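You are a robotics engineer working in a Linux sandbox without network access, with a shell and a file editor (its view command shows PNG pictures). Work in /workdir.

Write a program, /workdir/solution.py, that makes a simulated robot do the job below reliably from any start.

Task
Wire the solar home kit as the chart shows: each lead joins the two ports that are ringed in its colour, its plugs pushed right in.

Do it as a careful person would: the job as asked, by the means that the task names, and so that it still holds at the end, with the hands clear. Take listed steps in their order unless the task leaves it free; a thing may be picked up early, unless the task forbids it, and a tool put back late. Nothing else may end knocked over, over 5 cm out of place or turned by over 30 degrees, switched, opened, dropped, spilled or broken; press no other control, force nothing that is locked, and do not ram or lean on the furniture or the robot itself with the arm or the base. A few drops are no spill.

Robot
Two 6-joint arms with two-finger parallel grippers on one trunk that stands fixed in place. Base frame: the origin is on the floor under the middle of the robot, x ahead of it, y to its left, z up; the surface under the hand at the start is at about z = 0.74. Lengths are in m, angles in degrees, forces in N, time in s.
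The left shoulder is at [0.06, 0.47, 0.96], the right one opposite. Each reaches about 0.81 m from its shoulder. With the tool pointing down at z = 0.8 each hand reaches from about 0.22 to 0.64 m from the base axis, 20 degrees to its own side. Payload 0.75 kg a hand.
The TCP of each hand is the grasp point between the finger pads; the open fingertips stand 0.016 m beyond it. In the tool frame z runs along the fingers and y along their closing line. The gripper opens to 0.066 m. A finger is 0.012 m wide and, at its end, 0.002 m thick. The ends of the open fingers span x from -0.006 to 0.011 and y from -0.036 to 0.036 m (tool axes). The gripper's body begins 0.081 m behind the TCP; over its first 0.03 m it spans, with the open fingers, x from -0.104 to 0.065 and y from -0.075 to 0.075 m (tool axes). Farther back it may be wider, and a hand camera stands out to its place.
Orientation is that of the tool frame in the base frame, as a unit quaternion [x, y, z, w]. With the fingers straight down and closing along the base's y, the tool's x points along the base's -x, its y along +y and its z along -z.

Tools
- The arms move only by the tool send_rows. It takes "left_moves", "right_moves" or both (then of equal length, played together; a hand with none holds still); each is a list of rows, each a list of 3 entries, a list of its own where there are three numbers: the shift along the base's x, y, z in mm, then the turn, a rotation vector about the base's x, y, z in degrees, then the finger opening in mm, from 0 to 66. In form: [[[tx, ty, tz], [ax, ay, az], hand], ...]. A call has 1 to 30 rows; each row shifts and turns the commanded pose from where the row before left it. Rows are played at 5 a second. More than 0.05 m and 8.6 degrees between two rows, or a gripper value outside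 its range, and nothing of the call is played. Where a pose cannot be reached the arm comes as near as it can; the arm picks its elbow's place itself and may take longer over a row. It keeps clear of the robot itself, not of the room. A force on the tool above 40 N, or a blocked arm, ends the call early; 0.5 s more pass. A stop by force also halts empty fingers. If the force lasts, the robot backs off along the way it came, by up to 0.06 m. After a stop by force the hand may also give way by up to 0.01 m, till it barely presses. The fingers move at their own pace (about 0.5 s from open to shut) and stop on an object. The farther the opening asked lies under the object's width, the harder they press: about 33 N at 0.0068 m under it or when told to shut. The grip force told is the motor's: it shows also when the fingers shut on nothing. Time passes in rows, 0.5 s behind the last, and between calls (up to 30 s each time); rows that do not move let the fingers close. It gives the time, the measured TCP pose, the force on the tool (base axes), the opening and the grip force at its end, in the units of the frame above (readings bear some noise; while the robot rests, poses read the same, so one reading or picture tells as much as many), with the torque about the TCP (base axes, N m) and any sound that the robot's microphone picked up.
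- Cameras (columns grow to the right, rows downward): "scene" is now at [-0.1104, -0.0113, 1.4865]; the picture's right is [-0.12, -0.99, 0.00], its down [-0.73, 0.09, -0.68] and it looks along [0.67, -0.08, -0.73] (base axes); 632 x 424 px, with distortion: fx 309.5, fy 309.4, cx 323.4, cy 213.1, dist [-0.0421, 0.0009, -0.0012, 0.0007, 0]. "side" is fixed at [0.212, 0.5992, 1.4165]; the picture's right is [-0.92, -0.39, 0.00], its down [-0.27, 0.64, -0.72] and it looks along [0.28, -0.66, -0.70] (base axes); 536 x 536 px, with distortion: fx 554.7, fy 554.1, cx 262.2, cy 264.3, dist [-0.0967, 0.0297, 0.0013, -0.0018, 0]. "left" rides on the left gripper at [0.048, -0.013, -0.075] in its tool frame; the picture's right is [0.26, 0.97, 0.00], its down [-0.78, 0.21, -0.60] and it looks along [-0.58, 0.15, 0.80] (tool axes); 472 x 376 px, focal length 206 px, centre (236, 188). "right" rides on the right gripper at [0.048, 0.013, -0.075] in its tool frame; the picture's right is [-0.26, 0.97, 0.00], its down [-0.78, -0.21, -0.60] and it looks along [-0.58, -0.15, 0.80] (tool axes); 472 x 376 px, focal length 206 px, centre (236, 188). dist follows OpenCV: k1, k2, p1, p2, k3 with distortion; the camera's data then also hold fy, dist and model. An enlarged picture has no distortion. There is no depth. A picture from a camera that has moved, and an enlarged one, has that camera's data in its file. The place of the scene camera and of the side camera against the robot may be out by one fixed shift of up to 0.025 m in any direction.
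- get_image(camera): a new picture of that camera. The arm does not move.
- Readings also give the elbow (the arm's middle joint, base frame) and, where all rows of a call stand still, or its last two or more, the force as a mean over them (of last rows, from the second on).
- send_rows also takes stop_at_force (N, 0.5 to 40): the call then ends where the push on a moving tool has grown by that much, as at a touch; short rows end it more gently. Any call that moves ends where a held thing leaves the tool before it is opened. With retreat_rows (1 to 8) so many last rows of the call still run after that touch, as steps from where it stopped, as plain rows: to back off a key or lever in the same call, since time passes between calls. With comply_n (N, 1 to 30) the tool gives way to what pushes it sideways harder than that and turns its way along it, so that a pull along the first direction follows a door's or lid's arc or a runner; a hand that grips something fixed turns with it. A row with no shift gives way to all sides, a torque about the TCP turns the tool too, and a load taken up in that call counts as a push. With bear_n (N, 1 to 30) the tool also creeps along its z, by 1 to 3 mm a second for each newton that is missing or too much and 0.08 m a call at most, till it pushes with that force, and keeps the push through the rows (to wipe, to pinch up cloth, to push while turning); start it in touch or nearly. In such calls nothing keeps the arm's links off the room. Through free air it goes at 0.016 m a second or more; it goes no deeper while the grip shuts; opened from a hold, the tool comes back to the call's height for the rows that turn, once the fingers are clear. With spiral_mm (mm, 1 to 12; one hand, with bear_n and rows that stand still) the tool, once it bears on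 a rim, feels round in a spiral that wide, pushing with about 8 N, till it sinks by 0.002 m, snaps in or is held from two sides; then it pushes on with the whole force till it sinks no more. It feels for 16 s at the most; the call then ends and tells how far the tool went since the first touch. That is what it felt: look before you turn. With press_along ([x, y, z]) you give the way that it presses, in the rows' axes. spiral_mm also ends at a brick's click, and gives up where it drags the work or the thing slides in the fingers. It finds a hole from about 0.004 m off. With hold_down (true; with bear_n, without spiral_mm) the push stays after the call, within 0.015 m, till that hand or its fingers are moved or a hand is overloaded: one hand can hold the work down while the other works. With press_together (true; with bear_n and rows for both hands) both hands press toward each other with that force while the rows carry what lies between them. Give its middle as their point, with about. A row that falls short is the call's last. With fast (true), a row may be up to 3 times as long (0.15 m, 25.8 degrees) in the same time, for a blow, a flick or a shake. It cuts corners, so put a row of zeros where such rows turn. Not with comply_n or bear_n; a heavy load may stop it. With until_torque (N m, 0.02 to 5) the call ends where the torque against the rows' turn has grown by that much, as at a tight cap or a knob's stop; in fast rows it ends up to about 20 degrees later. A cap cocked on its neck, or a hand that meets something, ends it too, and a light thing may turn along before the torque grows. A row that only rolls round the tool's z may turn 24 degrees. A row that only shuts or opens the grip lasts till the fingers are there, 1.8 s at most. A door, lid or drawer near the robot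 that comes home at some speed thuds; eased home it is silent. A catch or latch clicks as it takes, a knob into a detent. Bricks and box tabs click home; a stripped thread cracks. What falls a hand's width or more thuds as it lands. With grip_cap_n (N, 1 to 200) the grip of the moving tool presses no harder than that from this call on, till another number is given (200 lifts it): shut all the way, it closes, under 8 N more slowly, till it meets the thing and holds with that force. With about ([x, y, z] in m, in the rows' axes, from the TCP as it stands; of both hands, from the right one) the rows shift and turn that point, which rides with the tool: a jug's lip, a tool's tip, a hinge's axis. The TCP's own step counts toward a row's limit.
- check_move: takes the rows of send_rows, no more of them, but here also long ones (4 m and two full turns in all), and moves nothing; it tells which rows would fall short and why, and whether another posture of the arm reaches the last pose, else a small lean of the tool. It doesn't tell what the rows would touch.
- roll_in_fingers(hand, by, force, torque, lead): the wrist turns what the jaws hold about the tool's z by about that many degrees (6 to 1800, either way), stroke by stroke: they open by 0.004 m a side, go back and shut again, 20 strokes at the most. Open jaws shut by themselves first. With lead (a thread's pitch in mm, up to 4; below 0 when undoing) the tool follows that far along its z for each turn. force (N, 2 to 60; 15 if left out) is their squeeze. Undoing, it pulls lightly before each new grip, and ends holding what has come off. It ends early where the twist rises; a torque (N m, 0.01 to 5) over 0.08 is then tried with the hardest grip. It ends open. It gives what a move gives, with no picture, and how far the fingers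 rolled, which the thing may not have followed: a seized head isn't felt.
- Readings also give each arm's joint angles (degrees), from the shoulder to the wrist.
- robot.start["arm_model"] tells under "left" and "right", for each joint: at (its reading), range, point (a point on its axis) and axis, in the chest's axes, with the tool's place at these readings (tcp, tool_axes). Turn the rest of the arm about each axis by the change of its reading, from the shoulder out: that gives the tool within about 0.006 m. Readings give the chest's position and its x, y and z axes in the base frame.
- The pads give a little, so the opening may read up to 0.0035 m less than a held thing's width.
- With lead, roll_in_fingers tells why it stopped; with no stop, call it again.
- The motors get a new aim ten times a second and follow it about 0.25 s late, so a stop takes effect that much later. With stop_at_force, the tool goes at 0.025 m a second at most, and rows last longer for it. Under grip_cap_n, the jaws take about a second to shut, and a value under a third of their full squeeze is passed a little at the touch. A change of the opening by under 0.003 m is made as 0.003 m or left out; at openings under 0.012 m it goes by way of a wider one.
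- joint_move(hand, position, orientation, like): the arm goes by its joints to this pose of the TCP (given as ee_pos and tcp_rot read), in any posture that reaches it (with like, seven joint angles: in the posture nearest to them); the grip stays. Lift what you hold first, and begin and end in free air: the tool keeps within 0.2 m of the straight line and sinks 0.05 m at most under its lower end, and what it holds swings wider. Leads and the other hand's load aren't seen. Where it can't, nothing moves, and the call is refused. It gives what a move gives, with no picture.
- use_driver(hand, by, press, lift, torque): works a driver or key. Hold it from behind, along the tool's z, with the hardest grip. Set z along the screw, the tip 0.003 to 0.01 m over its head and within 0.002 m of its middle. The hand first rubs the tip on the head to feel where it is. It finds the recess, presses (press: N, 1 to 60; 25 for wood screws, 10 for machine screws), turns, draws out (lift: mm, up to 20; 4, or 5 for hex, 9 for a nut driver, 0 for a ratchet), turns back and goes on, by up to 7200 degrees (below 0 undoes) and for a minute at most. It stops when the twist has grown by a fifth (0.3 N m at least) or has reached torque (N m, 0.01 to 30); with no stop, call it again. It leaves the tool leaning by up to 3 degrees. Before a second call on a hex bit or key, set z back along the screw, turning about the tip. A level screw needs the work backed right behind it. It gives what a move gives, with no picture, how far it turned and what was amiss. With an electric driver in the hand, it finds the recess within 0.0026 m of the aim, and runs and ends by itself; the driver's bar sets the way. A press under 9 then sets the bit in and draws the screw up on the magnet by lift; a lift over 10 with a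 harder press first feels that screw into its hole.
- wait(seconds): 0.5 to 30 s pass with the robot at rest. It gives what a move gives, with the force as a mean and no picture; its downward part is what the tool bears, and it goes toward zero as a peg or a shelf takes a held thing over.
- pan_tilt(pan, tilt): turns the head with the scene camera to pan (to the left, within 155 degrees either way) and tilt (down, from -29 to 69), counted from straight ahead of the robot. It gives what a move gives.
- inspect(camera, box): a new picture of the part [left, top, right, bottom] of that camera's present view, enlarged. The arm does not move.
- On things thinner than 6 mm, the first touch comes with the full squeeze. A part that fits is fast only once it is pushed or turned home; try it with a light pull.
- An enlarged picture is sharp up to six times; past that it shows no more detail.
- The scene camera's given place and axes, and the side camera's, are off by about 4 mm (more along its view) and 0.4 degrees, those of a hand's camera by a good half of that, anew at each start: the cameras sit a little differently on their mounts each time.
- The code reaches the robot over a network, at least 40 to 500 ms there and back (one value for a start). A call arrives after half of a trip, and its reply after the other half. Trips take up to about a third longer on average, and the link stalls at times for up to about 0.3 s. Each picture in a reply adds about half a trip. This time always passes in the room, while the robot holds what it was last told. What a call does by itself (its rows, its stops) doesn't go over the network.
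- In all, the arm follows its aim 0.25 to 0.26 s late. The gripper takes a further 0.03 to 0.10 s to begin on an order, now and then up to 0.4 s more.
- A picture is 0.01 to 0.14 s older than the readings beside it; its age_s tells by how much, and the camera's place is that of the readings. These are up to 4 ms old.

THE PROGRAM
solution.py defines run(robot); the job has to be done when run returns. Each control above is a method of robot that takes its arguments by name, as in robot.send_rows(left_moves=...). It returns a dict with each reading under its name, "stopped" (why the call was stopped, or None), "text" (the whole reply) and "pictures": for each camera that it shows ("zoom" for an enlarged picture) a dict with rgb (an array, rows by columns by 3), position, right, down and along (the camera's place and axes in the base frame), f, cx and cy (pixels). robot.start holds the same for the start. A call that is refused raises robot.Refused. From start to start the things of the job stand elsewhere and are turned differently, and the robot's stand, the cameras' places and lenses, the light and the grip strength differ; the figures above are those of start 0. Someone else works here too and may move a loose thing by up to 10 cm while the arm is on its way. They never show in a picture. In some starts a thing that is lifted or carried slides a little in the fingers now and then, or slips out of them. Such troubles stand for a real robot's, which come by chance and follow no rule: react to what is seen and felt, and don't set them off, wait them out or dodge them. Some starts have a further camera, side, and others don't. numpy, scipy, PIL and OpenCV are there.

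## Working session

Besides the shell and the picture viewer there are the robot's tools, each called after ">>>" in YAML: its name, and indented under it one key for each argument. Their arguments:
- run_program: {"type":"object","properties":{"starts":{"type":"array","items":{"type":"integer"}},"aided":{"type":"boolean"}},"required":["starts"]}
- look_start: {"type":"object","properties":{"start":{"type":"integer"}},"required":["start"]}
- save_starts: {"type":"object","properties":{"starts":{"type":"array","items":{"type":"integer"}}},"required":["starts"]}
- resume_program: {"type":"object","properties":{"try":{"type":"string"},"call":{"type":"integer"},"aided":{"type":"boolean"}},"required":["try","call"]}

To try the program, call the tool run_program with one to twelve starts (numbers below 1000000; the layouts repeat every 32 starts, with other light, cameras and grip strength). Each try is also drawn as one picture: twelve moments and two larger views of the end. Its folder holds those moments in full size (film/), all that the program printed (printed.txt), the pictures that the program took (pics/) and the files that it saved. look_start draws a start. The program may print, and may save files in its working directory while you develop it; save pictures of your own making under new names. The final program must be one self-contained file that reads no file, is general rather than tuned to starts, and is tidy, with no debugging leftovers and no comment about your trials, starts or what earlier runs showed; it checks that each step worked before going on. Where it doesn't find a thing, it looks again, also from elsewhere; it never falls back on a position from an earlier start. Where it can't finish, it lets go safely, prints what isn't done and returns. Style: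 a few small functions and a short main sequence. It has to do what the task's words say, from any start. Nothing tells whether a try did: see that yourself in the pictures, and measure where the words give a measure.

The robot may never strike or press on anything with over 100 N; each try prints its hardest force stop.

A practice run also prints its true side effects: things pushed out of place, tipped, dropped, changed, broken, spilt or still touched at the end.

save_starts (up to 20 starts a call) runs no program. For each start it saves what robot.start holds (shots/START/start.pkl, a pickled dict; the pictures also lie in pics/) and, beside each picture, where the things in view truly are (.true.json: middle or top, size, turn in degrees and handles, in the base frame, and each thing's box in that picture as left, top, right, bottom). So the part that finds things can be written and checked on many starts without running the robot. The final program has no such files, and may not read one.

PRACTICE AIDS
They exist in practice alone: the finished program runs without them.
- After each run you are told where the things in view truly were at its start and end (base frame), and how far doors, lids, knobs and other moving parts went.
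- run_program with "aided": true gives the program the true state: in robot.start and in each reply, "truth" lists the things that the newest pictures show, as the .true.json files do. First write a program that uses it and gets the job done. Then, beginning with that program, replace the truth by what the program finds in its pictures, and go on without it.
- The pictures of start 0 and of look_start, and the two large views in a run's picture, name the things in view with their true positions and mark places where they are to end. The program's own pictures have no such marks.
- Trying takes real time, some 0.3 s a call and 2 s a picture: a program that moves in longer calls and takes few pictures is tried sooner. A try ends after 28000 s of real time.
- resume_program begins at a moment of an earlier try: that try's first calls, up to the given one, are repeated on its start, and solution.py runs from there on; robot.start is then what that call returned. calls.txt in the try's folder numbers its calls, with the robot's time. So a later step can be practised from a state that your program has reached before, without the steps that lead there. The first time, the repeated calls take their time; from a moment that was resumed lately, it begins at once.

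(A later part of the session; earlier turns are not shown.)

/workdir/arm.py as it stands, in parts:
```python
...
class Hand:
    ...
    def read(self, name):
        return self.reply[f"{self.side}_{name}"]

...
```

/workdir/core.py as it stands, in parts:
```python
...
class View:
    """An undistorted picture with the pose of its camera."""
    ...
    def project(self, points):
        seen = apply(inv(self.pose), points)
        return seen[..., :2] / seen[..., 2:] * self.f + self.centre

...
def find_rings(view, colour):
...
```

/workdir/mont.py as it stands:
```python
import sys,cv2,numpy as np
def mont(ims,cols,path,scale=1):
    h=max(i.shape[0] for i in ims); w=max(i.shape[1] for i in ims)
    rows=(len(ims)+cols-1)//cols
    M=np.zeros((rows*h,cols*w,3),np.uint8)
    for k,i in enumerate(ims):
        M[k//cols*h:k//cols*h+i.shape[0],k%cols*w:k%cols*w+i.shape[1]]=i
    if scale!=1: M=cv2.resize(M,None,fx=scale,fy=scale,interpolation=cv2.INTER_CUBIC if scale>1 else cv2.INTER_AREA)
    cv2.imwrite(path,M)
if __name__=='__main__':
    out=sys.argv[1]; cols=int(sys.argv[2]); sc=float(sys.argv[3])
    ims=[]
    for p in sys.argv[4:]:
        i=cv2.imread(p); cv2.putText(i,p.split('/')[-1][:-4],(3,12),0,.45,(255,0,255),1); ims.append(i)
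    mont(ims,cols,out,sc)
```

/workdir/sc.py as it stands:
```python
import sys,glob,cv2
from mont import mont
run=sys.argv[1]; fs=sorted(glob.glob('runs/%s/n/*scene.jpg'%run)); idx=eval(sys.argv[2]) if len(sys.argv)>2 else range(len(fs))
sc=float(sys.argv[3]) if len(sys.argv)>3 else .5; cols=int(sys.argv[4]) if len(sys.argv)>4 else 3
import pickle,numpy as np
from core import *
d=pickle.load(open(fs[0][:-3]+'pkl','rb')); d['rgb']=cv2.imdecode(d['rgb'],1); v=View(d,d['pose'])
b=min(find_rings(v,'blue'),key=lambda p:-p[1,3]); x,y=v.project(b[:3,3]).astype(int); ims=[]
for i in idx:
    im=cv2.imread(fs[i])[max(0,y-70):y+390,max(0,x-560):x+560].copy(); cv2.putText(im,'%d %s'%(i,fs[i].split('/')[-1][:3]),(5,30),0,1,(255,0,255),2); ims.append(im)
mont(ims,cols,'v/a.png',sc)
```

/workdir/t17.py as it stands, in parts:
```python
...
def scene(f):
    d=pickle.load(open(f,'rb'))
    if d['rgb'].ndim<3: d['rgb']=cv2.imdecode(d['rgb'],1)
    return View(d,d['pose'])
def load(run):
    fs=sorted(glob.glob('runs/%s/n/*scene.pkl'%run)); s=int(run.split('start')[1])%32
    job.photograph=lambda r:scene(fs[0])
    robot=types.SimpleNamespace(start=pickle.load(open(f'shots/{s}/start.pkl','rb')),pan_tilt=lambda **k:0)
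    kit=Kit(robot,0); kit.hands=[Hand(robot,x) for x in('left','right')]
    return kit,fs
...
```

>>> resume_program:
  try: "025_start74"
  call: 154

```text
start 74: the program ran to its end; ended at 220 s after 10 calls; force stops 0; side effects: none; picture: runs/034_start74/film.png
truly, at the start (base frame, m): yellow test lead middle [0.368, 0.109, 0.743]; yellow plug middle [0.364, 0.28, 0.746], turned 1.0 degrees; yellow plug middle [0.371, -0.061, 0.746], turned -179.0 degrees; red test lead middle [0.3, 0.037, 0.743]; red plug middle [0.3, 0.207, 0.746], turned 0.0 degrees; red plug middle [0.3, -0.134, 0.746], turned -180.0 degrees; blue test lead middle [0.415, -0.052, 0.743]; blue plug middle [0.421, 0.118, 0.746], turned -2.0 degrees; blue plug middle [0.408, -0.223, 0.746], turned 178.0 degrees; green test lead middle [0.362, -0.126, 0.743]; green plug middle [0.348, 0.044, 0.746], turned 5.0 degrees; green plug middle [0.376, -0.296, 0.746], turned -175.0 degrees; white test lead middle [0.435, 0.053, 0.743]; white plug middle [0.427, 0.224, 0.746], turned 2.0 degrees; white plug middle [0.442, -0.117, 0.746], turned -178.0 degrees; wiring chart middle [0.693, -0.055, 0.904], turned -90.0 degrees
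truly, at the end (base frame, m): yellow test lead middle [0.359, 0.095, 0.744]; yellow plug middle [0.365, 0.265, 0.746], turned -1.0 degrees; yellow plug middle [0.375, -0.074, 0.746], turned -163.0 degrees; red test lead middle [0.3, 0.037, 0.743]; red plug middle [0.3, 0.207, 0.746], turned 0.0 degrees; red plug middle [0.3, -0.134, 0.746], turned -180.0 degrees; blue test lead middle [0.415, -0.052, 0.743]; blue plug middle [0.421, 0.118, 0.746], turned -2.0 degrees; blue plug middle [0.408, -0.223, 0.746], turned 178.0 degrees; green test lead middle [0.362, -0.122, 0.743]; green plug middle [0.343, 0.046, 0.746], turned 9.0 degrees; green plug middle [0.376, -0.292, 0.746], turned -175.0 degrees; white test lead middle [0.379, -0.131, 0.758]; white plug middle [0.482, -0.051, 0.77], turned -84.0 degrees; white plug middle [0.425, -0.257, 0.772], turned -128.0 degrees; lantern cell middle [0.301, -0.581, 0.756], turned -90.0 degrees
s dt 0.0 [0.4823, -0.0537, 0.7825] [-21.3, -2.8, -0.3] [52.8, 50.2, 0.0, 70.6, -36.4, 45.8, 76.5] 0.015 None [] []
jm dt 1.0 [0.4823, -0.054, 0.7821] [-1.7, -2.2, 7.0] [52.8, 50.2, 0.0, 70.6, -36.5, 45.9, 76.7] 0.015 None [] []
0 dt 1.1 [0.4823, -0.054, 0.7821] [-1.2, -0.6, 7.2] [52.9, 50.2, 0.0, 70.6, -36.5, 45.9, 76.7] 0.015 None [] []
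open dt 2.3 [0.4821, -0.0539, 0.7821] [0.4, -0.4, -0.5] [52.9, 50.2, 0.0, 70.6, -36.6, 45.9, 76.7] 0.0252 None [] []
up dt 1.5 [0.4411, -0.0573, 0.8416] [5.3, 6.9, -2.8] [56.4, 40.1, 0.0, 77.1, -34.2, 52.2, 75.8] 0.0252 None [] []
jm dt 1.0 [0.4396, -0.0587, 0.8372] [-0.8, -1.0, 2.2] [56.4, 40.4, 0.0, 77.4, -33.9, 52.1, 75.8] 0.0252 None [] []
jm dt 0.9 [0.4386, -0.0599, 0.8335] [1.3, 0.5, 2.9] [56.4, 40.6, 0.0, 77.6, -33.8, 52.1, 75.8] 0.0252 None [] []
0 dt 1.1 [0.4385, -0.0601, 0.8331] [-0.5, 1.4, 1.9] [56.3, 40.7, 0.0, 77.6, -33.8, 52.1, 75.8] 0.0252 None [] []
jm park dt 2.4 [0.2206, -0.521, 1.0178] [3.6, -0.8, 2.1] [-17.5, -36.3, 0.0, 130.0, -0.1, 86.6, -17.6] 0.0252 None [] []
0 dt 1.1 [0.2202, -0.5207, 1.0177] [1.6, -1.1, 1.2] [-17.5, -36.4, 0.0, 130.1, 0.0, 86.7, -17.6] 0.0252 None [] []
every row is in reach
```

```bash
cd /workdir && python3 summ.py runs/025_start80 | cut -c1-300; awk '/^JOB/{n++} n>=1 && n<=1' runs/025_start80/dev.txt | grep -v nudge | cut -c1-130 | head -70
```

```text
== runs/025_start80
errors [ 0.4  0.8 -0.3 -4.  -1.3 -1.3 -0.  -0.9 -0.2] 0.8928859040865587
errors [ 0.4  1.  -0.7 -3.6 -0.8  2.3  1.1  7.2 -1.1] 1.854138180433968
white right 20 8 port -283 0  c3.9 | plug [1.0, 1.0, 1.0] dn 1 op 0.0157 | piv -0.5 held 0.8 port 0.46 gaps 17 -0.5,-0. | push ['21:4.6', '12:0.4', '12:-0.2'] STOP stopped in row 2 (right hand): the arm was blocked; the commanded pose is now the mea TROUBLE carry the white plug does not go in
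white right 30 0 port -66 0  c9.2 | plug [0.91, 0.89, 0.78] dn 2 op 0.015 | piv -0.1 held 0.76 port 0.38 gaps 13 0.6,0.3 | push ['12:-0.3', '18:8.6!']
white right 20 0 port -283 0  c1.2 | plug [1.0, 0.98, 0.98] dn 2 op 0.015 | piv -1.6 held 0.88 port 0.42 gaps 8 0.7,-0.1 | push ['15:7.1!']
yellow left 20 0 port 274 0  c5.3 | plug [1.0, 1.0, 1.0] dn 1 op 0.0109 | piv -0.6 held 0.77 port 0.41 gaps 6 -0.7,-0.2 | push ['21:11.3!']
yellow left 20 16 port 66 0  c6.6 | plug [1.0, 1.0, 1.0] dn 2 op 0.0109 | piv 3.9 held 0.74 port 0.35 gaps 7 -0.2,-0.3 | push ['15:9.4!']
blue right 20 8 port 0 16 H c9.9 | plug [1.0, 1.0, 1.0] dn 1 op 0.0123 | piv -0.8 held 0.87 port 0.45 gaps 10 -0.5,0.2 | push ['12:0.5', '15:10.!']
blue right 20 0 port -135 0  c7.6 | plug [0.97, 0.98, 0.98] dn 3 op 0.0119 | piv 3.7 held 0.79 port 0.38 gaps 5 -0.1,-0.1 | push ['15:10.7!']
white right 20 0 port -283 0  c1.1 | plug [0.85, 0.86, 0.83] dn 1 op 0.015 | piv 0.9 held 0.8 port 0.46 gaps 5 0.,0.6 | push ['18:8.3!']
green right 30 0 port -33 0 H c6.3 | plug [1.0, 1.0, 0.99] dn 2 op 0.0119 | piv -4.1 held 0.85 port 0.38 gaps 6 -0.6,-0.2 | push ['15:11.!']
green right 20 -8 port -213 0  c5.1 | plug [1.0, 1.0, 1.0] dn 1 op 0.0119 | piv -0.9 held 0.71 port 0.36 gaps 5 0.4,0.2 | push ['12:10.5!']
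white right -15 24 spot  c31.3 | plug [0.9, 0.84, 0.81] dn 2 op 0.0161 | piv -2.9 held 0.53 port 0 gaps 0  | push []
white right 20 0 port -283 0  c4.2 | plug [1.0, 1.0, 1.0] dn 2 op 0.015 | piv 0.1 held 0.81 port 0.49 gaps 5 -0.,0.1 | push ['15:9.4!']
white right 20 0 port -66 0  c2.9 | plug [0.95, 0.92, 0.99] dn 1 op 0.015 | piv 14.8 held 0.83 port 0.36 gaps 16 0.7,-0.1 | push ['12:0.3', '12:1.4', '12:0.7'] TROUBLE carry the white plug does not go in
white right 20 0 port -66 0  c1.4 | plug [0.54] dn 0 op  | piv 0 held 0 port 0 gaps 0  | push [] TROUBLE carry the white plug does not lie as it seemed to
white right 30 0 port -66 0  c3.8 | plug [0.56, 0.46] dn 0 op  | piv 0 held 0 port 0 gaps 0  | push [] TROUBLE carry the white plug does not lie as it seemed to
red left 20 0 port 154 0  c3.2 | plug [1.0, 1.0, 1.0] dn 2 op 0.0119 | piv 0.5 held 0.78 port 0.44 gaps 5 -0.2,0.2 | push ['18:9.9!']
red left 30 0 port 33 0  c2.4 | plug [1.0, 1.0, 1.0] dn 1 op 0.0119 | piv 0.7 held 0.71 port 0.39 gaps 5 -0.2,-0.3 | push ['12:10.3!']
white right 40 0 port -66 0  c6.6 | plug [0.41] dn 0 op  | piv 0 held 0 port 0 gaps 0  | push [] TROUBLE carry the white plug does not lie as it seemed to
white right 20 0 port -66 0  c9.4 | plug [0.6, 0.52] dn 0 op  | piv 0 held 0 port 0 gaps 0  | push [] TROUBLE carry the white plug does not lie as it seemed to
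white right -15 -8 spot  c13.6 | plug [0.86] dn 0 op  | piv 0 held 0 port 0 gaps 0  | push [] TROUBLE carry the white plug does not lie as it seemed to
JOB white right 20 8 port -283 0  c3.9
022_plug rev=0.86 seen=1.00 at=[ 3.7 -1.9 -2.6  0.3  1.   0. ] z=743.51
023_plug rev=0.86 seen=1.00 at=[ 0.3 -0.3 -0.2 -0.2 -0.2 -0. ] z=743.37
024_plug rev=0.87 seen=1.00 at=[ 0.2  0.2 -0.2  0.3  0.3  0.1] z=743.18
  down [ 0.  -0.9  0.4 -0.1 -0.  -0.2] [0.4, 0.8, 2.7]
  shut 0.0157 29.0
025_held score=0.91 seen=0.88 at=[ 0.6 -0.2 -1.4 -0.2 -0.5  0.3]
026_held score=0.86 seen=0.86 at=[ 0.4 -0.1 -0.4 -0.1 -0.4 -0.3]
027_held score=0.94 seen=0.82 at=[ 0.2 -0.  -0.1 -0.1 -0.4  0. ]
028_port score=0.75 seen=0.76 at=[-1.1 -2.4 -1.1 -0.   0.   0. ]
  gap 24 [-22.6   0.2  -0.9  -0.   -0.4  -0.1]
029_held score=0.86 seen=0.83 at=[-0.   0.  -0.  -0.1  0.   0. ]
030_port score=0.72 seen=0.69 at=[-0.  -1.1 -1.   0.  -0.   0. ]
  gap 14 [-13.2  -1.7  -2.1  -0.6   0.2  -0.1]
031_held score=0.89 seen=0.86 at=[-0.1 -0.   0.1 -0.1  0.3 -0.1]
032_port score=0.64 seen=0.56 at=[0.2 0.5 0.3 0.  0.  0. ]
  gap 8 [-9.   0.4 -0.  -0.5  0.5 -0.1]
033_held score=0.93 seen=0.90 at=[ 0.1  0.  -0.  -0.  -0.8  0.2]
034_port score=0.51 seen=0.51 at=[ 0.1 -0.1 -0.1  0.   0.  -0. ]
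  gap 4.5 [-4.7 -0.3  0.8 -0.7 -0.3 -0.1]
035_held score=0.93 seen=0.90 at=[-0.1  0.   0.1 -0.1  0.8 -0.1]
036_port score=0.48 seen=0.53 at=[ 1.3 -0.5 -1.  -0.  -0.  -0. ]
  gap 2.5 [-3.8  0.5  1.7 -0.8  0.4 -0.1]
037_held score=0.93 seen=0.91 at=[-0.   0.   0.  -0.1  0.3 -0.1]
038_port score=0.56 seen=0.50 at=[ 0.8  0.1  0.  -0.  -0.  -0. ]
  gap 2 [-2.5  1.1  0.8 -0.8  0.7 -0.3]
039_held score=0.92 seen=0.91 at=[-0.   0.   0.1 -0.1  0.1 -0. ]
040_port score=0.58 seen=0.54 at=[ 0.7 -0.1 -0.7 -0.   0.  -0. ]
  gap 2 [-3.4  1.3  1.1 -0.8  0.9 -0.2]
041_held score=0.91 seen=0.88 at=[-0.1  0.   0.1 -0.1  0.1 -0. ]
042_port score=0.57 seen=0.49 at=[-0.1 -0.1  0.5  0.   0.  -0. ]
  gap 2 [-1.4  1.   0.3 -0.8  0.9 -0.4]
  push 0 [-0.9  1.  -0.5 -0.7  0.9  0.1] [-1.1, 3.2, 9.1] False
  push 3 [ 0.6  0.3 -0.7  0.2 -0.6  0.6] [1.2, 6.7, 2.4] False
  push 6 [ 1.8  0.2 -0.1 -0.  -0.6  1.1] [-3.6, 6.2, -0.9] False
  push 9 [ 1.7  0.7 -0.1  0.3 -0.3  0.7] [-6.2, 8.5, 0.1] False
  push 12 [2.5 0.4 0.2 0.2 0.1 0.3] [-9.2, 11.0, -4.3] False
  push 15 [2.5 0.3 0.2 0.2 0.1 0.2] [-8.4, 13.7, -4.9] False
  push 18 [ 4.2  0.1 -0.1  0.2  0.1  0.1] [-11.0, 12.7, -5.9] False
STOP stopped in row 2 (right hand): the arm was blocked; the commanded pose is now the measured one
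  push 21 [ 4.6  0.   1.1  0.1 -0.  -0. ] [-2.1, -1.1, -0.8] False
043_held score=0.94 seen=0.80 at=[-0.5  0.2  0.5  0.1  0.6  0.4]
044_port score=0.76 seen=0.60 at=[-2.6  0.6  1.3 -0.   0.  -0. ]
  gap 13 [-5.4  3.9  0.1  0.4  0.8  0.2]
045_held score=0.94 seen=0.85 at=[-0.   0.   0.   0.1 -0.1  0.1]
046_port score=0.54 seen=0.50 at=[ 0.4  0.2  0.1 -0.   0.  -0. ]
  gap 8 [-7.1 -0.6 -2.1  0.1  0.6  0.2]
047_held score=0.94 seen=0.86 at=[-0.1  0.   0.1  0.1  0.2 -0. ]
048_port score=0.58 seen=0.51 at=[ 0.1 -0.1 -0.2  0.   0.  -0. ]
  gap 4.5 [-6.6 -0.4 -0.   0.3  0.7  0.4]
049_held score=0.97 seen=0.86 at=[ 0.   0.  -0.   0.1 -0.1  0. ]
050_port score=0.48 seen=0.46 at=[ 0.1 -0.4 -0.4  0.   0.  -0. ]
  gap 2.5 [-2.1 -0.9 -0.   0.6  0.7  0.2]
051_held score=0.97 seen=0.87 at=[-0.   0.   0.   0.1 -0.  -0. ]
052_port score=0.49 seen=0.47 at=[ 0.6  0.5  0.4  0.   0.  -0. ]
  gap 2 [-2.6 -0.2  0.4  1.   0.6  0.3]
  push 0 [ 0.1  0.5 -0.4  1.5  0.5  0.6] [1.2, 2.4, 0.7] False
  push 3 [ 0.2 -4.2 -0.1 -0.8 -0.4 -0.4] [-7.0, 0.0, 1.5] False
  push 6 [ 0.4 -3.5 -0.4 -0.8 -0.2 -0.3] [-7.7, 2.1, 3.0] False
  push 9 [ 0.5 -2.7 -0.7 -0.6  0.  -0.3] [-13.4, 2.6, 3.7] False
  push 12 [ 0.4 -1.7 -1.1 -0.3  0.  -0.6] [-16.4, 4.5, 3.7] False
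053_held score=0.95 seen=0.84 at=[ 0.1 -0.  -0.   0.1 -0.7 -0.3]
054_port score=0.58 seen=0.54 at=[ 0.2 -0.5 -0.5 -0.   0.  -0. ]
  gap 13 [-9.5 -0.8  0.8  0.1 -0.7 -0.7]
055_held score=0.94 seen=0.87 at=[ 0.  -0.  -0.   0.1  0.  -0.1]
056_port score=0.67 seen=0.59 at=[ 0.   0.2 -0.2 -0.  -0.  -0. ]
  gap 8 [-8.6  0.5  0.5  0.7 -0.8 -0.5]
057_held score=0.97 seen=0.82 at=[-0.   0.  -0.   0.1 -0.2  0. ]
058_port score=0.55 seen=0.49 at=[ 0.3 -0.7 -0.4 -0.   0.  -0. ]
  gap 4.5 [-5.  -0.3 -0.1  1.  -1.1 -0.6]
```

```bash
cd /workdir && grep -h "^in \|^JOB" runs/025_start80/dev.txt | cut -c1-120 | head -44; python3 sc.py 025_start80 "range(0,16)" 0.45 4
```

```text
JOB white right 20 8 port -283 0  c3.9
JOB white right 30 0 port -66 0  c9.2
in w1:-0.9
JOB white right 20 0 port -283 0  c1.2
in w1:-1.0 w-1:-0.4
JOB yellow left 20 0 port 274 0  c5.3
in y1:0.4 w1:-1.0 w-1:-0.4
JOB yellow left 20 16 port 66 0  c6.6
in y1:0.6 y-1:0.5 w1:-0.9 w-1:-0.4
JOB blue right 20 8 port 0 16 H c9.9
in y1:0.6 y-1:0.5 b1:0.8 w-1:-2.9
JOB blue right 20 0 port -135 0  c7.6
in y1:0.3 y-1:0.6 b1:0.9 b-1:0.8 w-1:-3.0
JOB white right 20 0 port -283 0  c1.1
in y1:0.8 y-1:0.6 b1:0.9 b-1:0.8 w-1:-0.4
JOB green right 30 0 port -33 0 H c6.3
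in y1:0.6 y-1:0.4 b1:0.9 b-1:0.8 g1:0.9 w-1:-0.3
JOB green right 20 -8 port -213 0  c5.1
in y1:0.6 y-1:0.7 b1:0.9 b-1:0.8 g1:0.9 g-1:1.0
JOB white right -15 24 spot  c31.3
in y1:0.7 y-1:0.6 b1:0.8 b-1:0.8 g1:0.9 g-1:0.3
JOB white right 20 0 port -283 0  c4.2
in y1:0.9 y-1:0.5 b1:0.8 b-1:0.8 g1:0.9 g-1:0.2 w-1:0.2
JOB white right 20 0 port -66 0  c2.9
in y1:0.7 y-1:0.4 b1:0.9 b-1:0.8 g1:0.9 g-1:0.2 w-1:0.1
JOB white right 20 0 port -66 0  c1.4
in y1:0.8 y-1:0.6 b1:0.8 b-1:0.8 g1:0.9 g-1:0.2 w-1:0.1
JOB white right 30 0 port -66 0  c3.8
in y1:0.5 y-1:0.6 b1:0.9 b-1:0.8 g1:0.9 g-1:0.2 w-1:0.2
JOB red left 20 0 port 154 0  c3.2
in y1:0.5 y-1:0.7 r1:0.5 b1:0.8 b-1:0.8 g1:0.9 g-1:0.2 w-1:0.2
JOB red left 30 0 port 33 0  c2.4
in y1:0.3 y-1:0.9 r1:0.6 r-1:0.4 b1:0.8 b-1:0.8 g1:0.9 g-1:0.2 w-1:0.1
JOB white right 40 0 port -66 0  c6.6
in y1:0.6 y-1:0.8 r1:0.6 r-1:0.5 b1:0.8 b-1:0.8 g1:0.9 g-1:0.2 w-1:0.1
JOB white right 20 0 port -66 0  c9.4
in y1:0.8 y-1:0.8 r1:0.5 r-1:0.4 b1:0.8 b-1:0.8 g1:0.9 g-1:0.2 w-1:0.2
JOB white right -15 -8 spot  c13.6
in y1:0.5 y-1:0.8 r1:0.5 r-1:0.4 b1:0.8 b-1:0.8 g1:0.9 g-1:0.2 w-1:0.2
```

View /workdir/v/a.png

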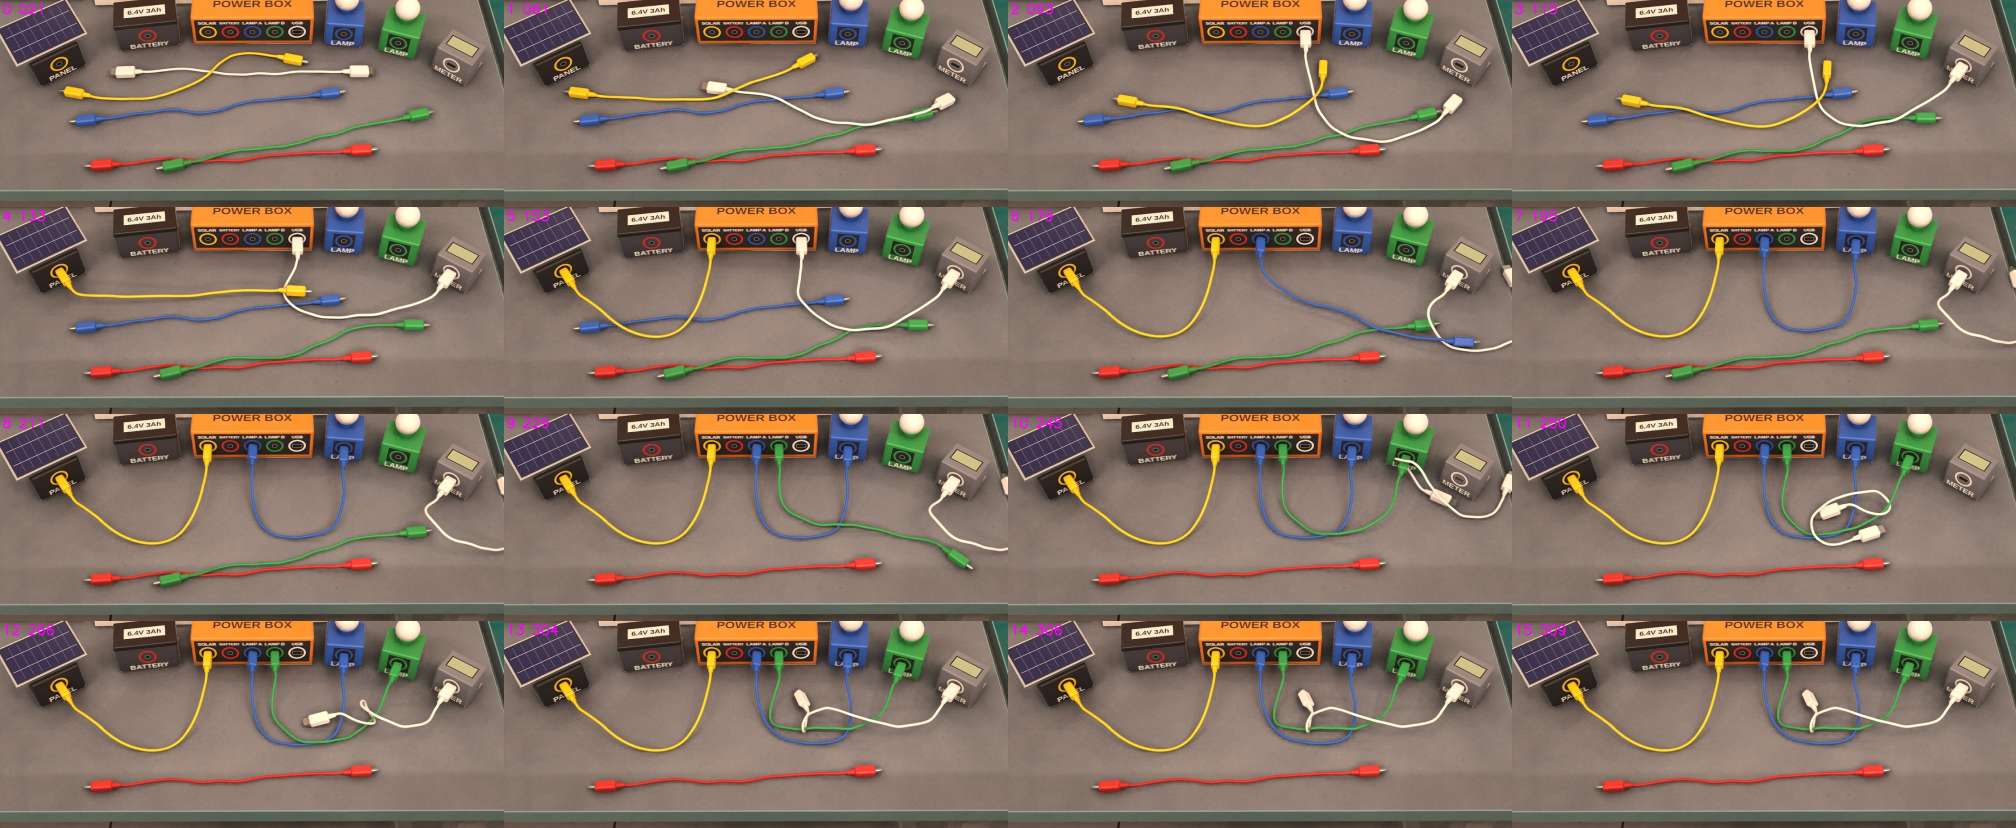

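```bash
cd /workdir && cat > t30.py <<'E'
import glob,re,sys
nH=nJ=0
for d in sorted(sum([glob.glob(a) for a in sys.argv[1:]],[])):
    prev={}; job=None; k=-1; ev=[]; order=[]; cur={}
    lines=open(d+'/dev.txt').read().split('\n')
    for l in lines:
        if l=='in' or l.startswith('in '):
            k+=1; cur={w.split(':')[0]:float(w.split(':')[1]) for w in l.split()[1:]}
            for key in prev:
                if key not in cur: ev.append('%d:%s OUT by[%s]'%(k,key,job))
                elif cur[key]<prev[key]-1.2: ev.append('%d:%s %.1f by[%s]'%(k,key,cur[key]-prev[key],job))
            prev=cur
        if l.startswith('JOB'):
            w=l.split(); job=w[1][0]+w[2][0]+('H' if ' H ' in l else 's' if 'spot' in l else ''); order.append(job); nH+='H' in job; nJ+=1
    print(d[5:],len(order),' '.join(order)); 
    if ev: print('      ',ev)
print(nH,nJ)
E
python3 t30.py 'runs/022*' 'runs/024*' 'runs/025*' | cut -c1-420
```

```text
022_start45 11 wr wr wl ylH yl blH bl rlH rl gr gl
022_start56 10 wr wr brH br rlH rl ylH yl grH gr
022_start58 12 br bl wrH wls wrH wr ylH yl rlH rl grH gr
022_start60 11 wr wr grH gr blH bls br ylH yl rl rl
024_start65 11 wr wr blH bls br ylH yl grH gr rl rl
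024_start66 10 wr wr brH br ylH yl grH gr rl rr
024_start68 10 wr wr blH bl ylH yl grH gr rl rl
024_start69 12 wr wr brH br ylH yl grH gr rl rl wrH wr
       ['3:w-1 -1.8 by[brH]', '7:w1 OUT by[grH]', '7:w-1 OUT by[grH]']
024_start70 12 wr wl blH bl ylH yl yl glH gls gr rl rl
024_start71 16 br bl wrH wrH wrH wrH wrH wr ylH yl wr wr wr wr wr wr
024_start72 13 wr wr brH br br br br ylH yl gr gr rl rl
024_start73 11 wr wr blH bls br ylH yl rl rl grH gr
025_start69 13 wr wr brH br glH gls gls gls gr ylH yl rl rl
025_start71 10 wr wr brH br ylH yl grH gr rl rl
025_start74 60 wr wr wr wr blH blH blH blH ylH ylH ylH ylH grH grH grH grH grH wr wr wr rl rl rlH rlH rlH rlH wr wls grH ylH ylH ylH blH blH blH blH wr wrs wr ylH ylH ylH grH grH grH grH grH grH rlH rlH rlH rlH rlH rlH blH blH blH blH ylH ylH
025_start75 15 wl wr wr wr br bl wl ylH yl glH gr glH gl rl rl
       ['2:w1 OUT by[wr]', '11:g-1 OUT by[gr]']
025_start76 10 wr wr brH br ylH yl grH gr rl rl
025_start79 13 wr wl wls wr wr blH bl ylH yl grH gr rl rl
       ['4:w1 OUT by[wr]']
025_start80 20 wr wr wr yl yl brH br wr grH gr wrs wr wr wr wr rl rl wr wr wrs
       ['6:w1 OUT by[brH]', '6:w-1 -2.5 by[brH]', '10:w-1 OUT by[gr]']
025_start81 15 wr wr blH bls br br bls br ylH yl grH gr rl rl br
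025_start83 10 wr wr brH br grH gr ylH yl rr rl
025_start84 35 wr wr brH br ylH ylH wr grH br br br gr gr ylH ylH ylH ylH rl rl rrH rrs rl rl rl rl rl rl rl rl ylH ylH ylH ylH ylH ylH
       ['6:w-1 -1.8 by[ylH]', '8:w1 OUT by[grH]', '8:w-1 OUT by[grH]', '9:b1 OUT by[br]']
126 340
```

```bash
cd /workdir && cat > sc2.py <<'E'
import sys,glob,cv2,pickle,numpy as np
from mont import mont
from core import *
ims=[]
for a in sys.argv[3:]:
    run,idx=a.split(':'); fs=sorted(glob.glob('runs/%s/n/*scene.jpg'%run))
    d=pickle.load(open(fs[0][:-3]+'pkl','rb')); d['rgb']=cv2.imdecode(d['rgb'],1); v=View(d,d['pose'])
    b=min(find_rings(v,'blue'),key=lambda p:-p[1,3]); x,y=v.project(b[:3,3]).astype(int)
    for i in map(int,idx.split(',')):
        im=cv2.imread(fs[i])[max(0,y-70):y+390,max(0,x-560):x+600].copy(); cv2.putText(im,'%s %d'%(run,i),(5,30),0,1,(255,0,255),2); ims.append(im)
mont(ims,int(sys.argv[2]),'v/a.png',float(sys.argv[1]))
E
python3 sc2.py .42 4 024_start69:2,3,6,7 025_start84:2,3,7,8 025_start75:1,2,10,11 025_start79:1,2,3,4 025_start80:8,9,10,11
```

```text
(no output)
```

View /workdir/v/a.png

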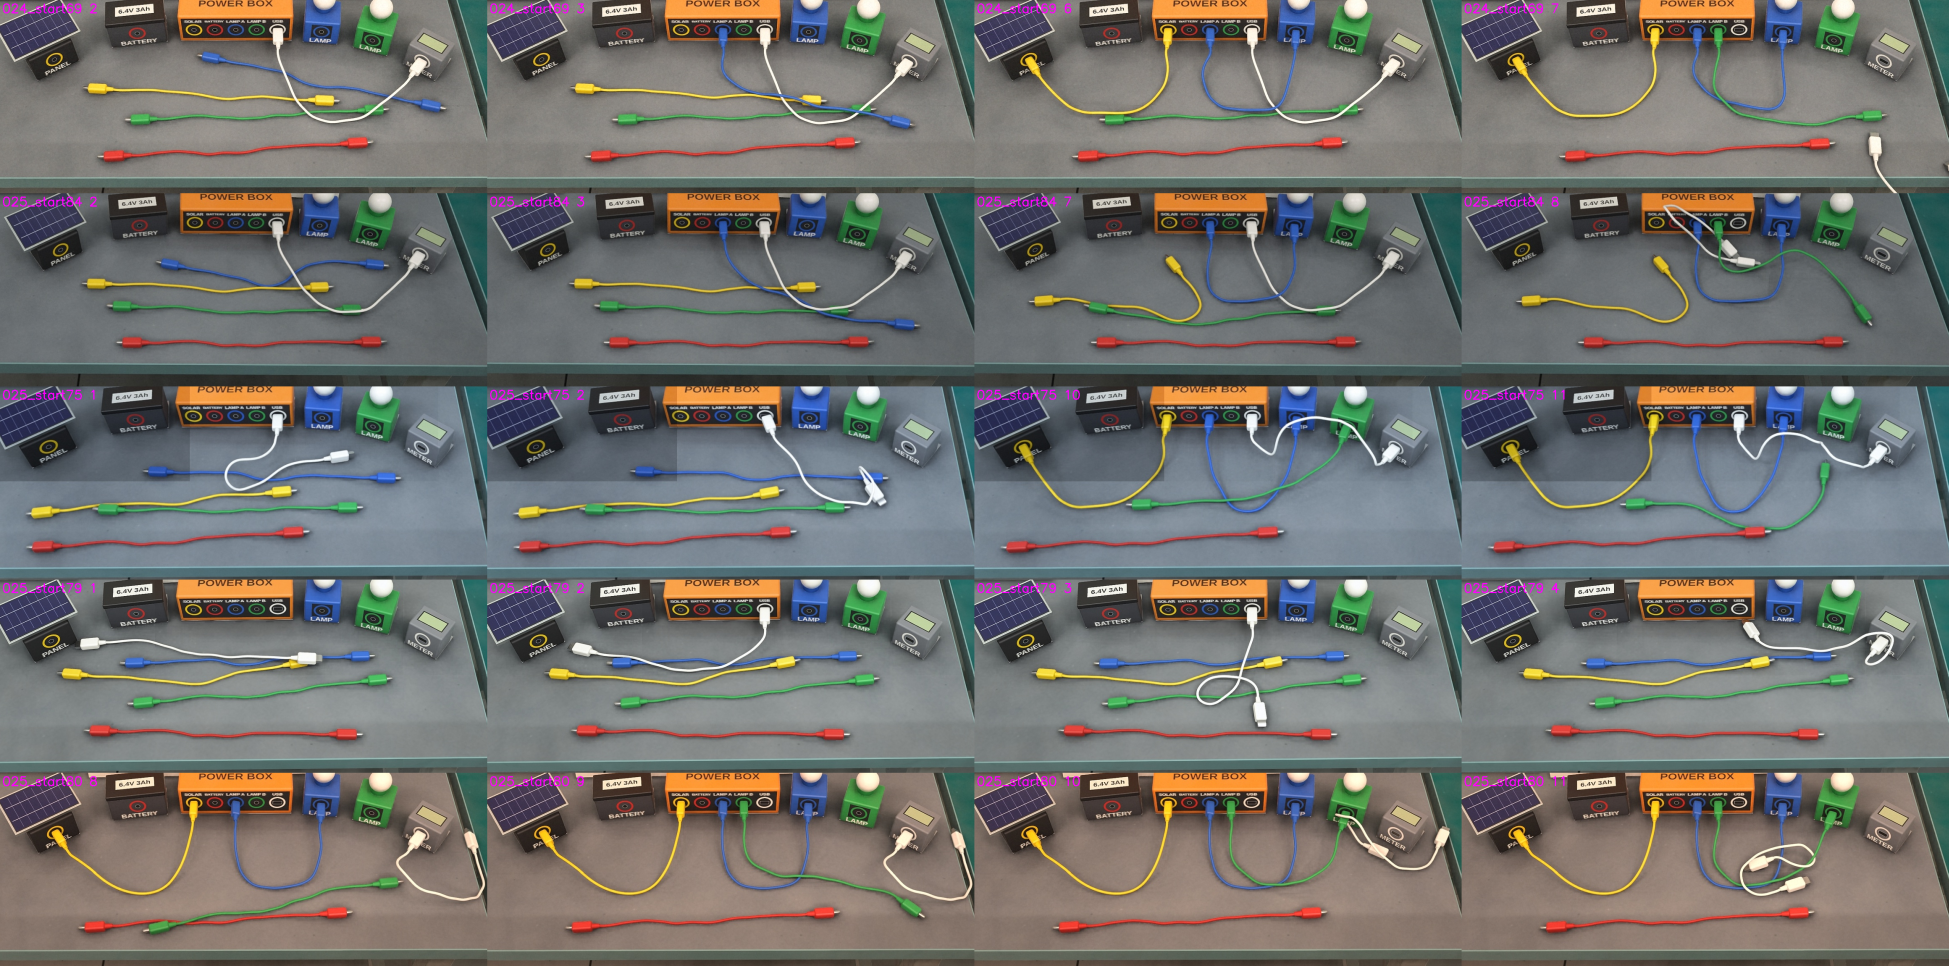

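```bash
cd /workdir && python3 mont.py v/a.png 3 1 shots/{10,5,16,20,11,15}/pics/*scene.png && python3 - <<'E'
import json,glob
names={}
for s in range(32):
    f=glob.glob('/workdir/shots/%d/pics/*scene*.true.json'%s)
    t=json.load(open(f[0]))
    t=t if isinstance(t,list) else t.get('things',t)
    o=[(x['name'],[round(v,2) for v in x.get('middle',x.get('top'))]) for x in t if 'plug' not in x['name'] and 'lead' not in x['name']]
    if s<8: print(s,o)
E
```

```text
Traceback (most recent call last):
  File "<stdin>", line 7, in <module>
TypeError: 'NoneType' object is not iterable
```

View /workdir/v/a.png

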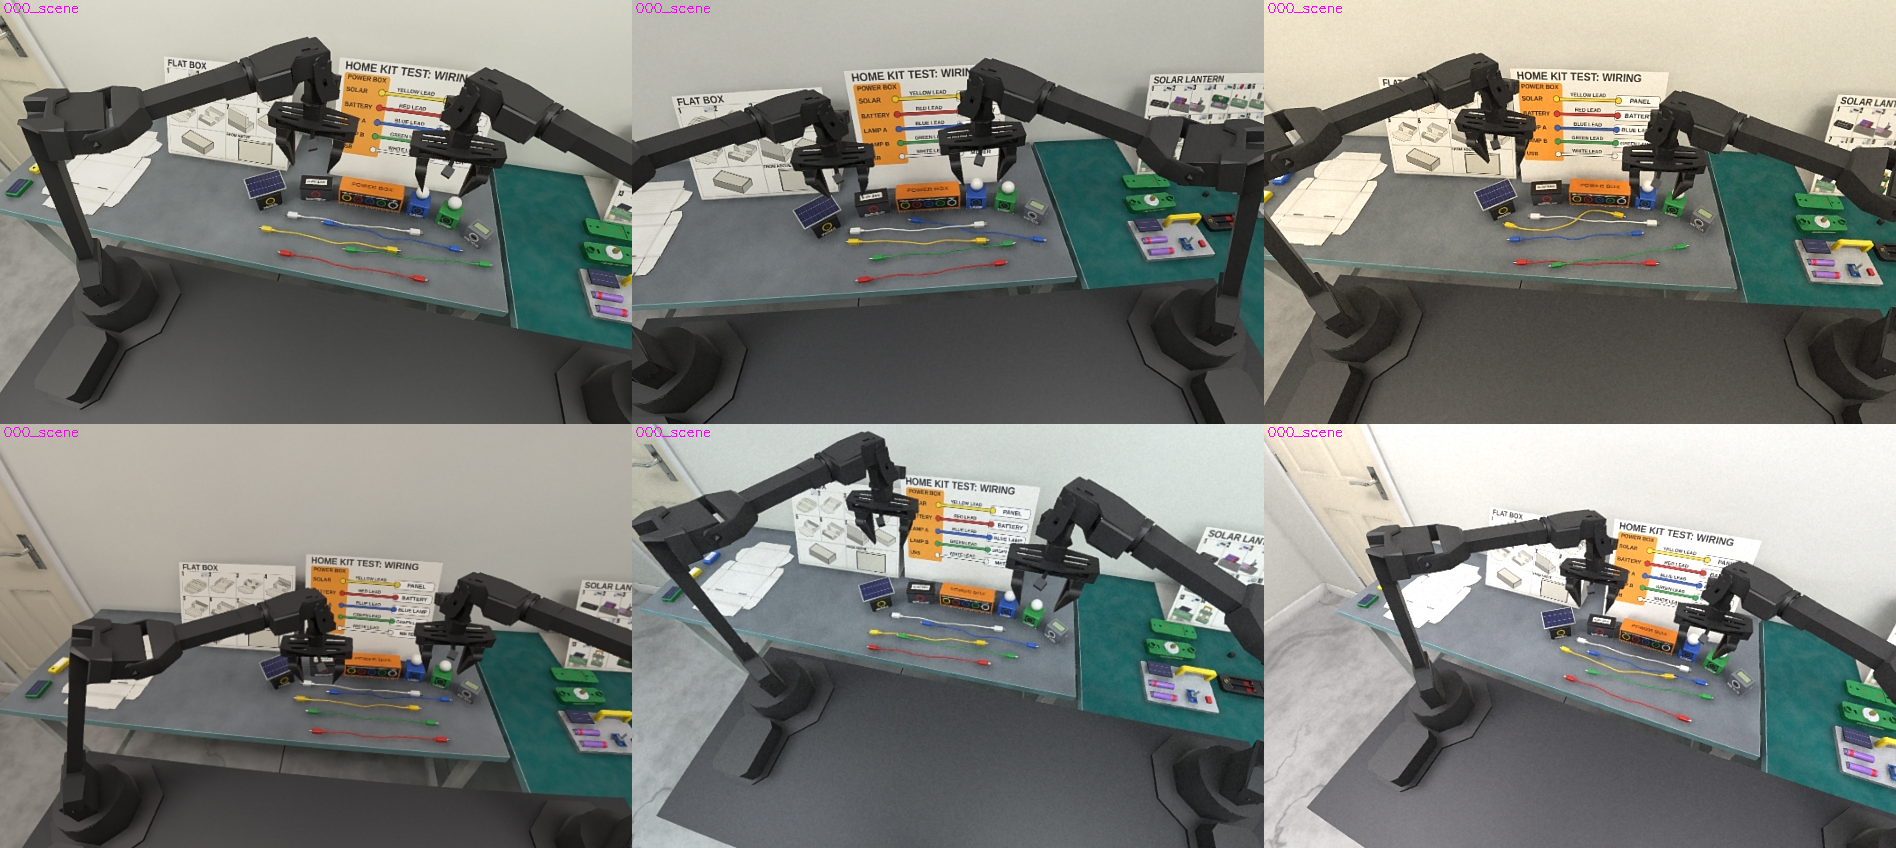

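```bash
cd /workdir && python3 summ.py runs/022* runs/024* runs/025* | grep "^white\|^==" | grep -v "dn 0" | awk '/^==/{r=$2;next}{print r,$0}' | sed 's/runs\///; s/| plug.*dn/dn/; s/held.*gaps/gaps/; s/STOP.*blocked.*/BLK/' | cut -c1-170
```

```text
022_start45 white right 10 24 port -282 0  c10.9 dn 1 op 0.0163 | piv -8.2 gaps 15 0.,-0.8 | push ['21:2.3', '18:10.5'] BLK
022_start45 white right 20 0 port -282 0  c8.9 dn 2 op 0.0149 | piv -1.1 gaps 6 0.2,0.6 | push ['18:11.3!']
022_start45 white left 30 -16 port -66 0  c8.2 dn 2 op 0.0161 | piv -1.0 gaps 11 -0.1,0. | push ['21:6.', '18:7.8!'] BLK
022_start56 white right 20 0 port -282 0  c11.8 dn 2 op 0.015 | piv -0.6 gaps 6 0.1,-0.2 | push ['15:10.5!']
022_start56 white right 20 0 port -66 0  c9.1 dn 2 op 0.015 | piv 0.2 gaps 5 0.,0.8 | push ['27:9.5!'] BLK
022_start58 white right 10 8 port -66 0 H c20.6 dn 2 op 0.0 | piv 0 gaps 0  | push [] TROUBLE carry the fingers have not closed on the white plug alone
022_start58 white left 30 0 spot  c21.0 dn 2 op 0.0147 | piv 0.1 gaps 0  | push [] TROUBLE let_go the left hand does not reach its goal
022_start58 white right 30 0 port -66 0 H c17.4 dn 1 op 0.0147 | piv 0.7 gaps 12 -0.4,-0.8 | push ['21:4.5', '15:8.!'] BLK
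022_start58 white right 20 -8 port -283 0  c2.1 dn 1 op 0.0154 | piv 0.5 gaps 11 -0.5,-0.5 | push ['12:-1.7', '15:7.8!']
022_start60 white right 20 8 port -283 0  c4.2 dn 2 op 0.015 | piv -0.1 gaps 5 -0.2,0.2 | push ['24:10.2!'] BLK
022_start60 white right 30 0 port -66 0  c6.5 dn 2 op 0.015 | piv 0.8 gaps 5 0.5,-0.3 | push ['21:8.9!'] BLK
024_start65 white right 20 8 port -282 0  c5.7 dn 2 op 0.0149 | piv -0.7 gaps 10 0.2,-0.3 | push ['12:0.4', '18:10.1!']
024_start65 white right 40 0 port -66 0  c5.7 dn 2 op 0.0149 | piv 2.3 gaps 15 0.7,0.2 | push ['12:-0.5', '21:3.4', '21:8.!'] BLK
024_start66 white right 20 8 port -282 0  c5.7 dn 1 op 0.0149 | piv -3.5 gaps 5 0.1,0.3 | push ['18:10.2!']
024_start66 white right 20 0 port -66 0  c4.4 dn 2 op 0.0149 | piv 1.4 gaps 10 0.2,-0. | push ['24:4.7', '12:7.5!'] BLK
024_start68 white right 10 8 port -282 0  c7.3 dn 1 op 0.0149 | piv -14.9 gaps 15 0.7,0.3 | push ['21:2.3', '18:12.5!'] BLK
024_start68 white right 40 0 port -66 0  c13.4 dn 2 op 0.0147 | piv 5.8 gaps 10 -0.1,-0.2 | push ['12:0.1', '18:8.7!']
024_start69 white right 20 8 port -283 0  c2.7 dn 1 op 0.015 | piv 0.3 gaps 5 0.2,0.5 | push ['18:11.!']
024_start69 white right 30 0 port -66 0  c2.9 dn 2 op 0.015 | piv 0.0 gaps 12 -0.2,0.1 | push ['12:-0.9', '18:8.6!']
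024_start69 white right 30 0 port -66 0 H c12.8 dn 1 op 0.015 | piv 1.3 gaps 6 0.,0. | push ['21:8.7!'] BLK
024_start69 white right 20 0 port -283 0  c1.1 dn 2 op 0.015 | piv 0.2 gaps 5 0.5,0.4 | push ['18:10.8!']
024_start70 white right 10 8 port -282 0  c16.7 dn 1 op 0.0151 | piv -5.1 gaps 14 -0.6,-0.1 | push ['21:6.5', '15:9.6!'] BLK
024_start70 white left 30 -8 port -65 0  c5.9 dn 2 op 0.015 | piv -0.6 gaps 5 -0.,-0.4 | push ['15:9.9!']
024_start71 white right 20 -16 port -66 0 H c20.8 dn 1 op 0.0154 | piv 2.5 gaps 8 -4.4,-3.4 | push ['15:11.3'] STOP stopped in row 2 (right hand): the force on the tool p
024_start71 white right 10 -8 port -66 0 H c16.3 dn 2 op 0.0151 | piv -10.2 gaps 18 -0.7,0.2 | push ['0:-1.6', '0:1.', '0:0.8'] NB nearest [ 0.1  0.1 -0.  -1.7  1.8  0.1]
024_start71 white right 20 0 port -66 0 H c13.3 dn 1 op 0.011 | piv -0.4 gaps 0  | push [] NB not flat 0.011
024_start71 white right 20 16 port -66 0 H c14.0 dn 1 op 0.0162 | piv -3.0 gaps 11 0.4,0.1 | push ['24:5.2', '18:7.8!'] BLK
024_start72 white right 20 8 port -282 0  c4.1 dn 1 op 0.0155 | piv -1.3 gaps 5 -0.,0.3 | push ['21:10.8!']
024_start72 white right 30 0 port -66 0  c5.9 dn 2 op 0.0148 | piv 2.5 gaps 6 0.,0.4 | push ['15:7.7!']
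024_start73 white right 20 16 port -282 0  c5.6 dn 1 op 0.016 | piv -1.8 gaps 5 -0.3,0.2 | push ['21:11.7!']
024_start73 white right 30 0 port -66 0  c4.5 dn 2 op 0.0149 | piv 2.4 gaps 5 0.6,-0.2 | push ['18:8.3!']
025_start69 white right 20 8 port -283 0  c3.4 dn 2 op 0.015 | piv 0.4 gaps 7 0.1,0.1 | push ['15:8.4!']
025_start69 white right 30 0 port -65 0  c5.1 dn 2 op 0.015 | piv 1.3 gaps 12 -0.1,-0.4 | push ['21:7.5', '15:7.5!'] BLK
025_start71 white right 20 8 port -282 0  c7.1 dn 1 op 0.0151 | piv -1.7 gaps 6 0.2,0.2 | push ['18:9.5!']
025_start71 white right 30 0 port -66 0  c5.2 dn 2 op 0.0151 | piv 2.1 gaps 10 -0.5,0.4 | push ['21:3.5', '21:8.2!'] BLK
025_start74 white right 20 16 port -283 0  c3.7 dn 1 op 0.0167 | piv -2.1 gaps 0  | push [] NB not flat 0.016
025_start74 white right 10 0 port -283 0  c20.2 dn 1 op 0.015 | piv 1.2 gaps 7 0.6,0.3 | push ['15:10.2!']
025_start74 white right 30 0 port -66 0  c4.6 dn 2 op 0.0153 | piv 2.3 gaps 5 0.1,-0.5 | push ['21:9.!']
025_start75 white left 20 0 port -66 0  c5.2 dn 1 op 0.0148 | piv -0.2 gaps 5 0.1,0.3 | push ['15:9.3!']
025_start75 white right 10 24 port -282 0  c6.3 dn 1 op 0.0128 | piv 0.1 gaps 0  | push [] NB not flat 0.011
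025_start75 white right 20 8 port -282 0  c18.7 dn 1 op 0.015 | piv 10.4 gaps 5 -0.1,-0.1 | push ['18:9.!']
025_start75 white right 40 0 port -282 0  c16.0 dn 2 op 0.0148 | piv 0.5 gaps 5 0.3,-0.3 | push ['18:9.6!']
025_start75 white left 20 -24 port -66 0  c6.3 dn 2 op 0.015 | piv -2.2 gaps 5 -0.5,0. | push ['18:10.3!']
025_start76 white right 10 16 port -282 0  c11.5 dn 1 op 0.0161 | piv -10.8 gaps 11 -0.2,0.1 | push ['24:7.2', '21:10.9!'] BLK
025_start76 white right 30 0 port -66 0  c5.5 dn 2 op 0.0149 | piv -1.4 gaps 5 0.2,-0.5 | push ['18:7.7!']
025_start79 white right 10 16 port -283 0  c10.0 dn 1 op 0.0164 | piv -1.9 gaps 0  | push [] NB not flat 0.0158 TROUBLE carry there is no room to turn the white plug flat
025_start79 white left 30 0 port -66 0  c22.1 dn 2 op 0.0149 | piv 0.6 gaps 12 -0.3,0.5 | push ['18:4.3', '21:8.8!'] BLK
025_start79 white left 20 0 spot  c7.4 dn 1 op 0.0149 | piv -0.9 gaps 0  | push []
025_start79 white right 20 -16 port -283 0  c3.9 dn 2 op 0.0149 | piv 3.8 gaps 8 -1.2,-1. | push ['21:8.6!'] BLK
025_start79 white right 30 0 port -66 0  c3.7 dn 3 op 0.0149 | piv 0.4 gaps 6 0.,-0.7 | push ['15:9.1!']
025_start80 white right 20 8 port -283 0  c3.9 dn 1 op 0.0157 | piv -0.5 gaps 17 -0.5,-0. | push ['21:4.6', '12:0.4', '12:-0.2'] BLK
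025_start80 white right 30 0 port -66 0  c9.2 dn 2 op 0.015 | piv -0.1 gaps 13 0.6,0.3 | push ['12:-0.3', '18:8.6!']
025_start80 white right 20 0 port -283 0  c1.2 dn 2 op 0.015 | piv -1.6 gaps 8 0.7,-0.1 | push ['15:7.1!']
025_start80 white right 20 0 port -283 0  c1.1 dn 1 op 0.015 | piv 0.9 gaps 5 0.,0.6 | push ['18:8.3!']
025_start80 white right -15 24 spot  c31.3 dn 2 op 0.0161 | piv -2.9 gaps 0  | push []
025_start80 white right 20 0 port -283 0  c4.2 dn 2 op 0.015 | piv 0.1 gaps 5 -0.,0.1 | push ['15:9.4!']
025_start80 white right 20 0 port -66 0  c2.9 dn 1 op 0.015 | piv 14.8 gaps 16 0.7,-0.1 | push ['12:0.3', '12:1.4', '12:0.7'] TROUBLE carry the white plug does not go in
025_start81 white right 20 16 port -282 0  c5.5 dn 1 op 0.016 | piv -1.9 gaps 5 -0.2,0.3 | push ['21:11.9!']
025_start81 white right 30 0 port -66 0  c2.2 dn 2 op 0.0148 | piv 1.0 gaps 5 0.2,-0.1 | push ['15:8.3!']
025_start83 white right 30 0 port -282 0  c2.1 dn 2 op 0.015 | piv 0.5 gaps 6 0.7,-0.1 | push ['15:8.1!']
025_start83 white right 20 0 port -65 0  c4.6 dn 2 op 0.015 | piv 0.5 gaps 6 0.3,0.3 | push ['21:8.6!']
025_start84 white right 20 8 port -282 0  c12.0 dn 2 op 0.0152 | piv -0.1 gaps 8 -0.7,-0.5 | push ['18:10.3!']
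025_start84 white right 20 0 port -66 0  c4.6 dn 2 op 0.0152 | piv 0.3 gaps 5 -0.7,-0.2 | push ['18:10.1!']
025_start84 white right 20 0 port -282 0  c1.4 dn 1 op 0.015 | piv 0.5 gaps 5 -0.1,-0.6 | push ['18:10.7!']
```

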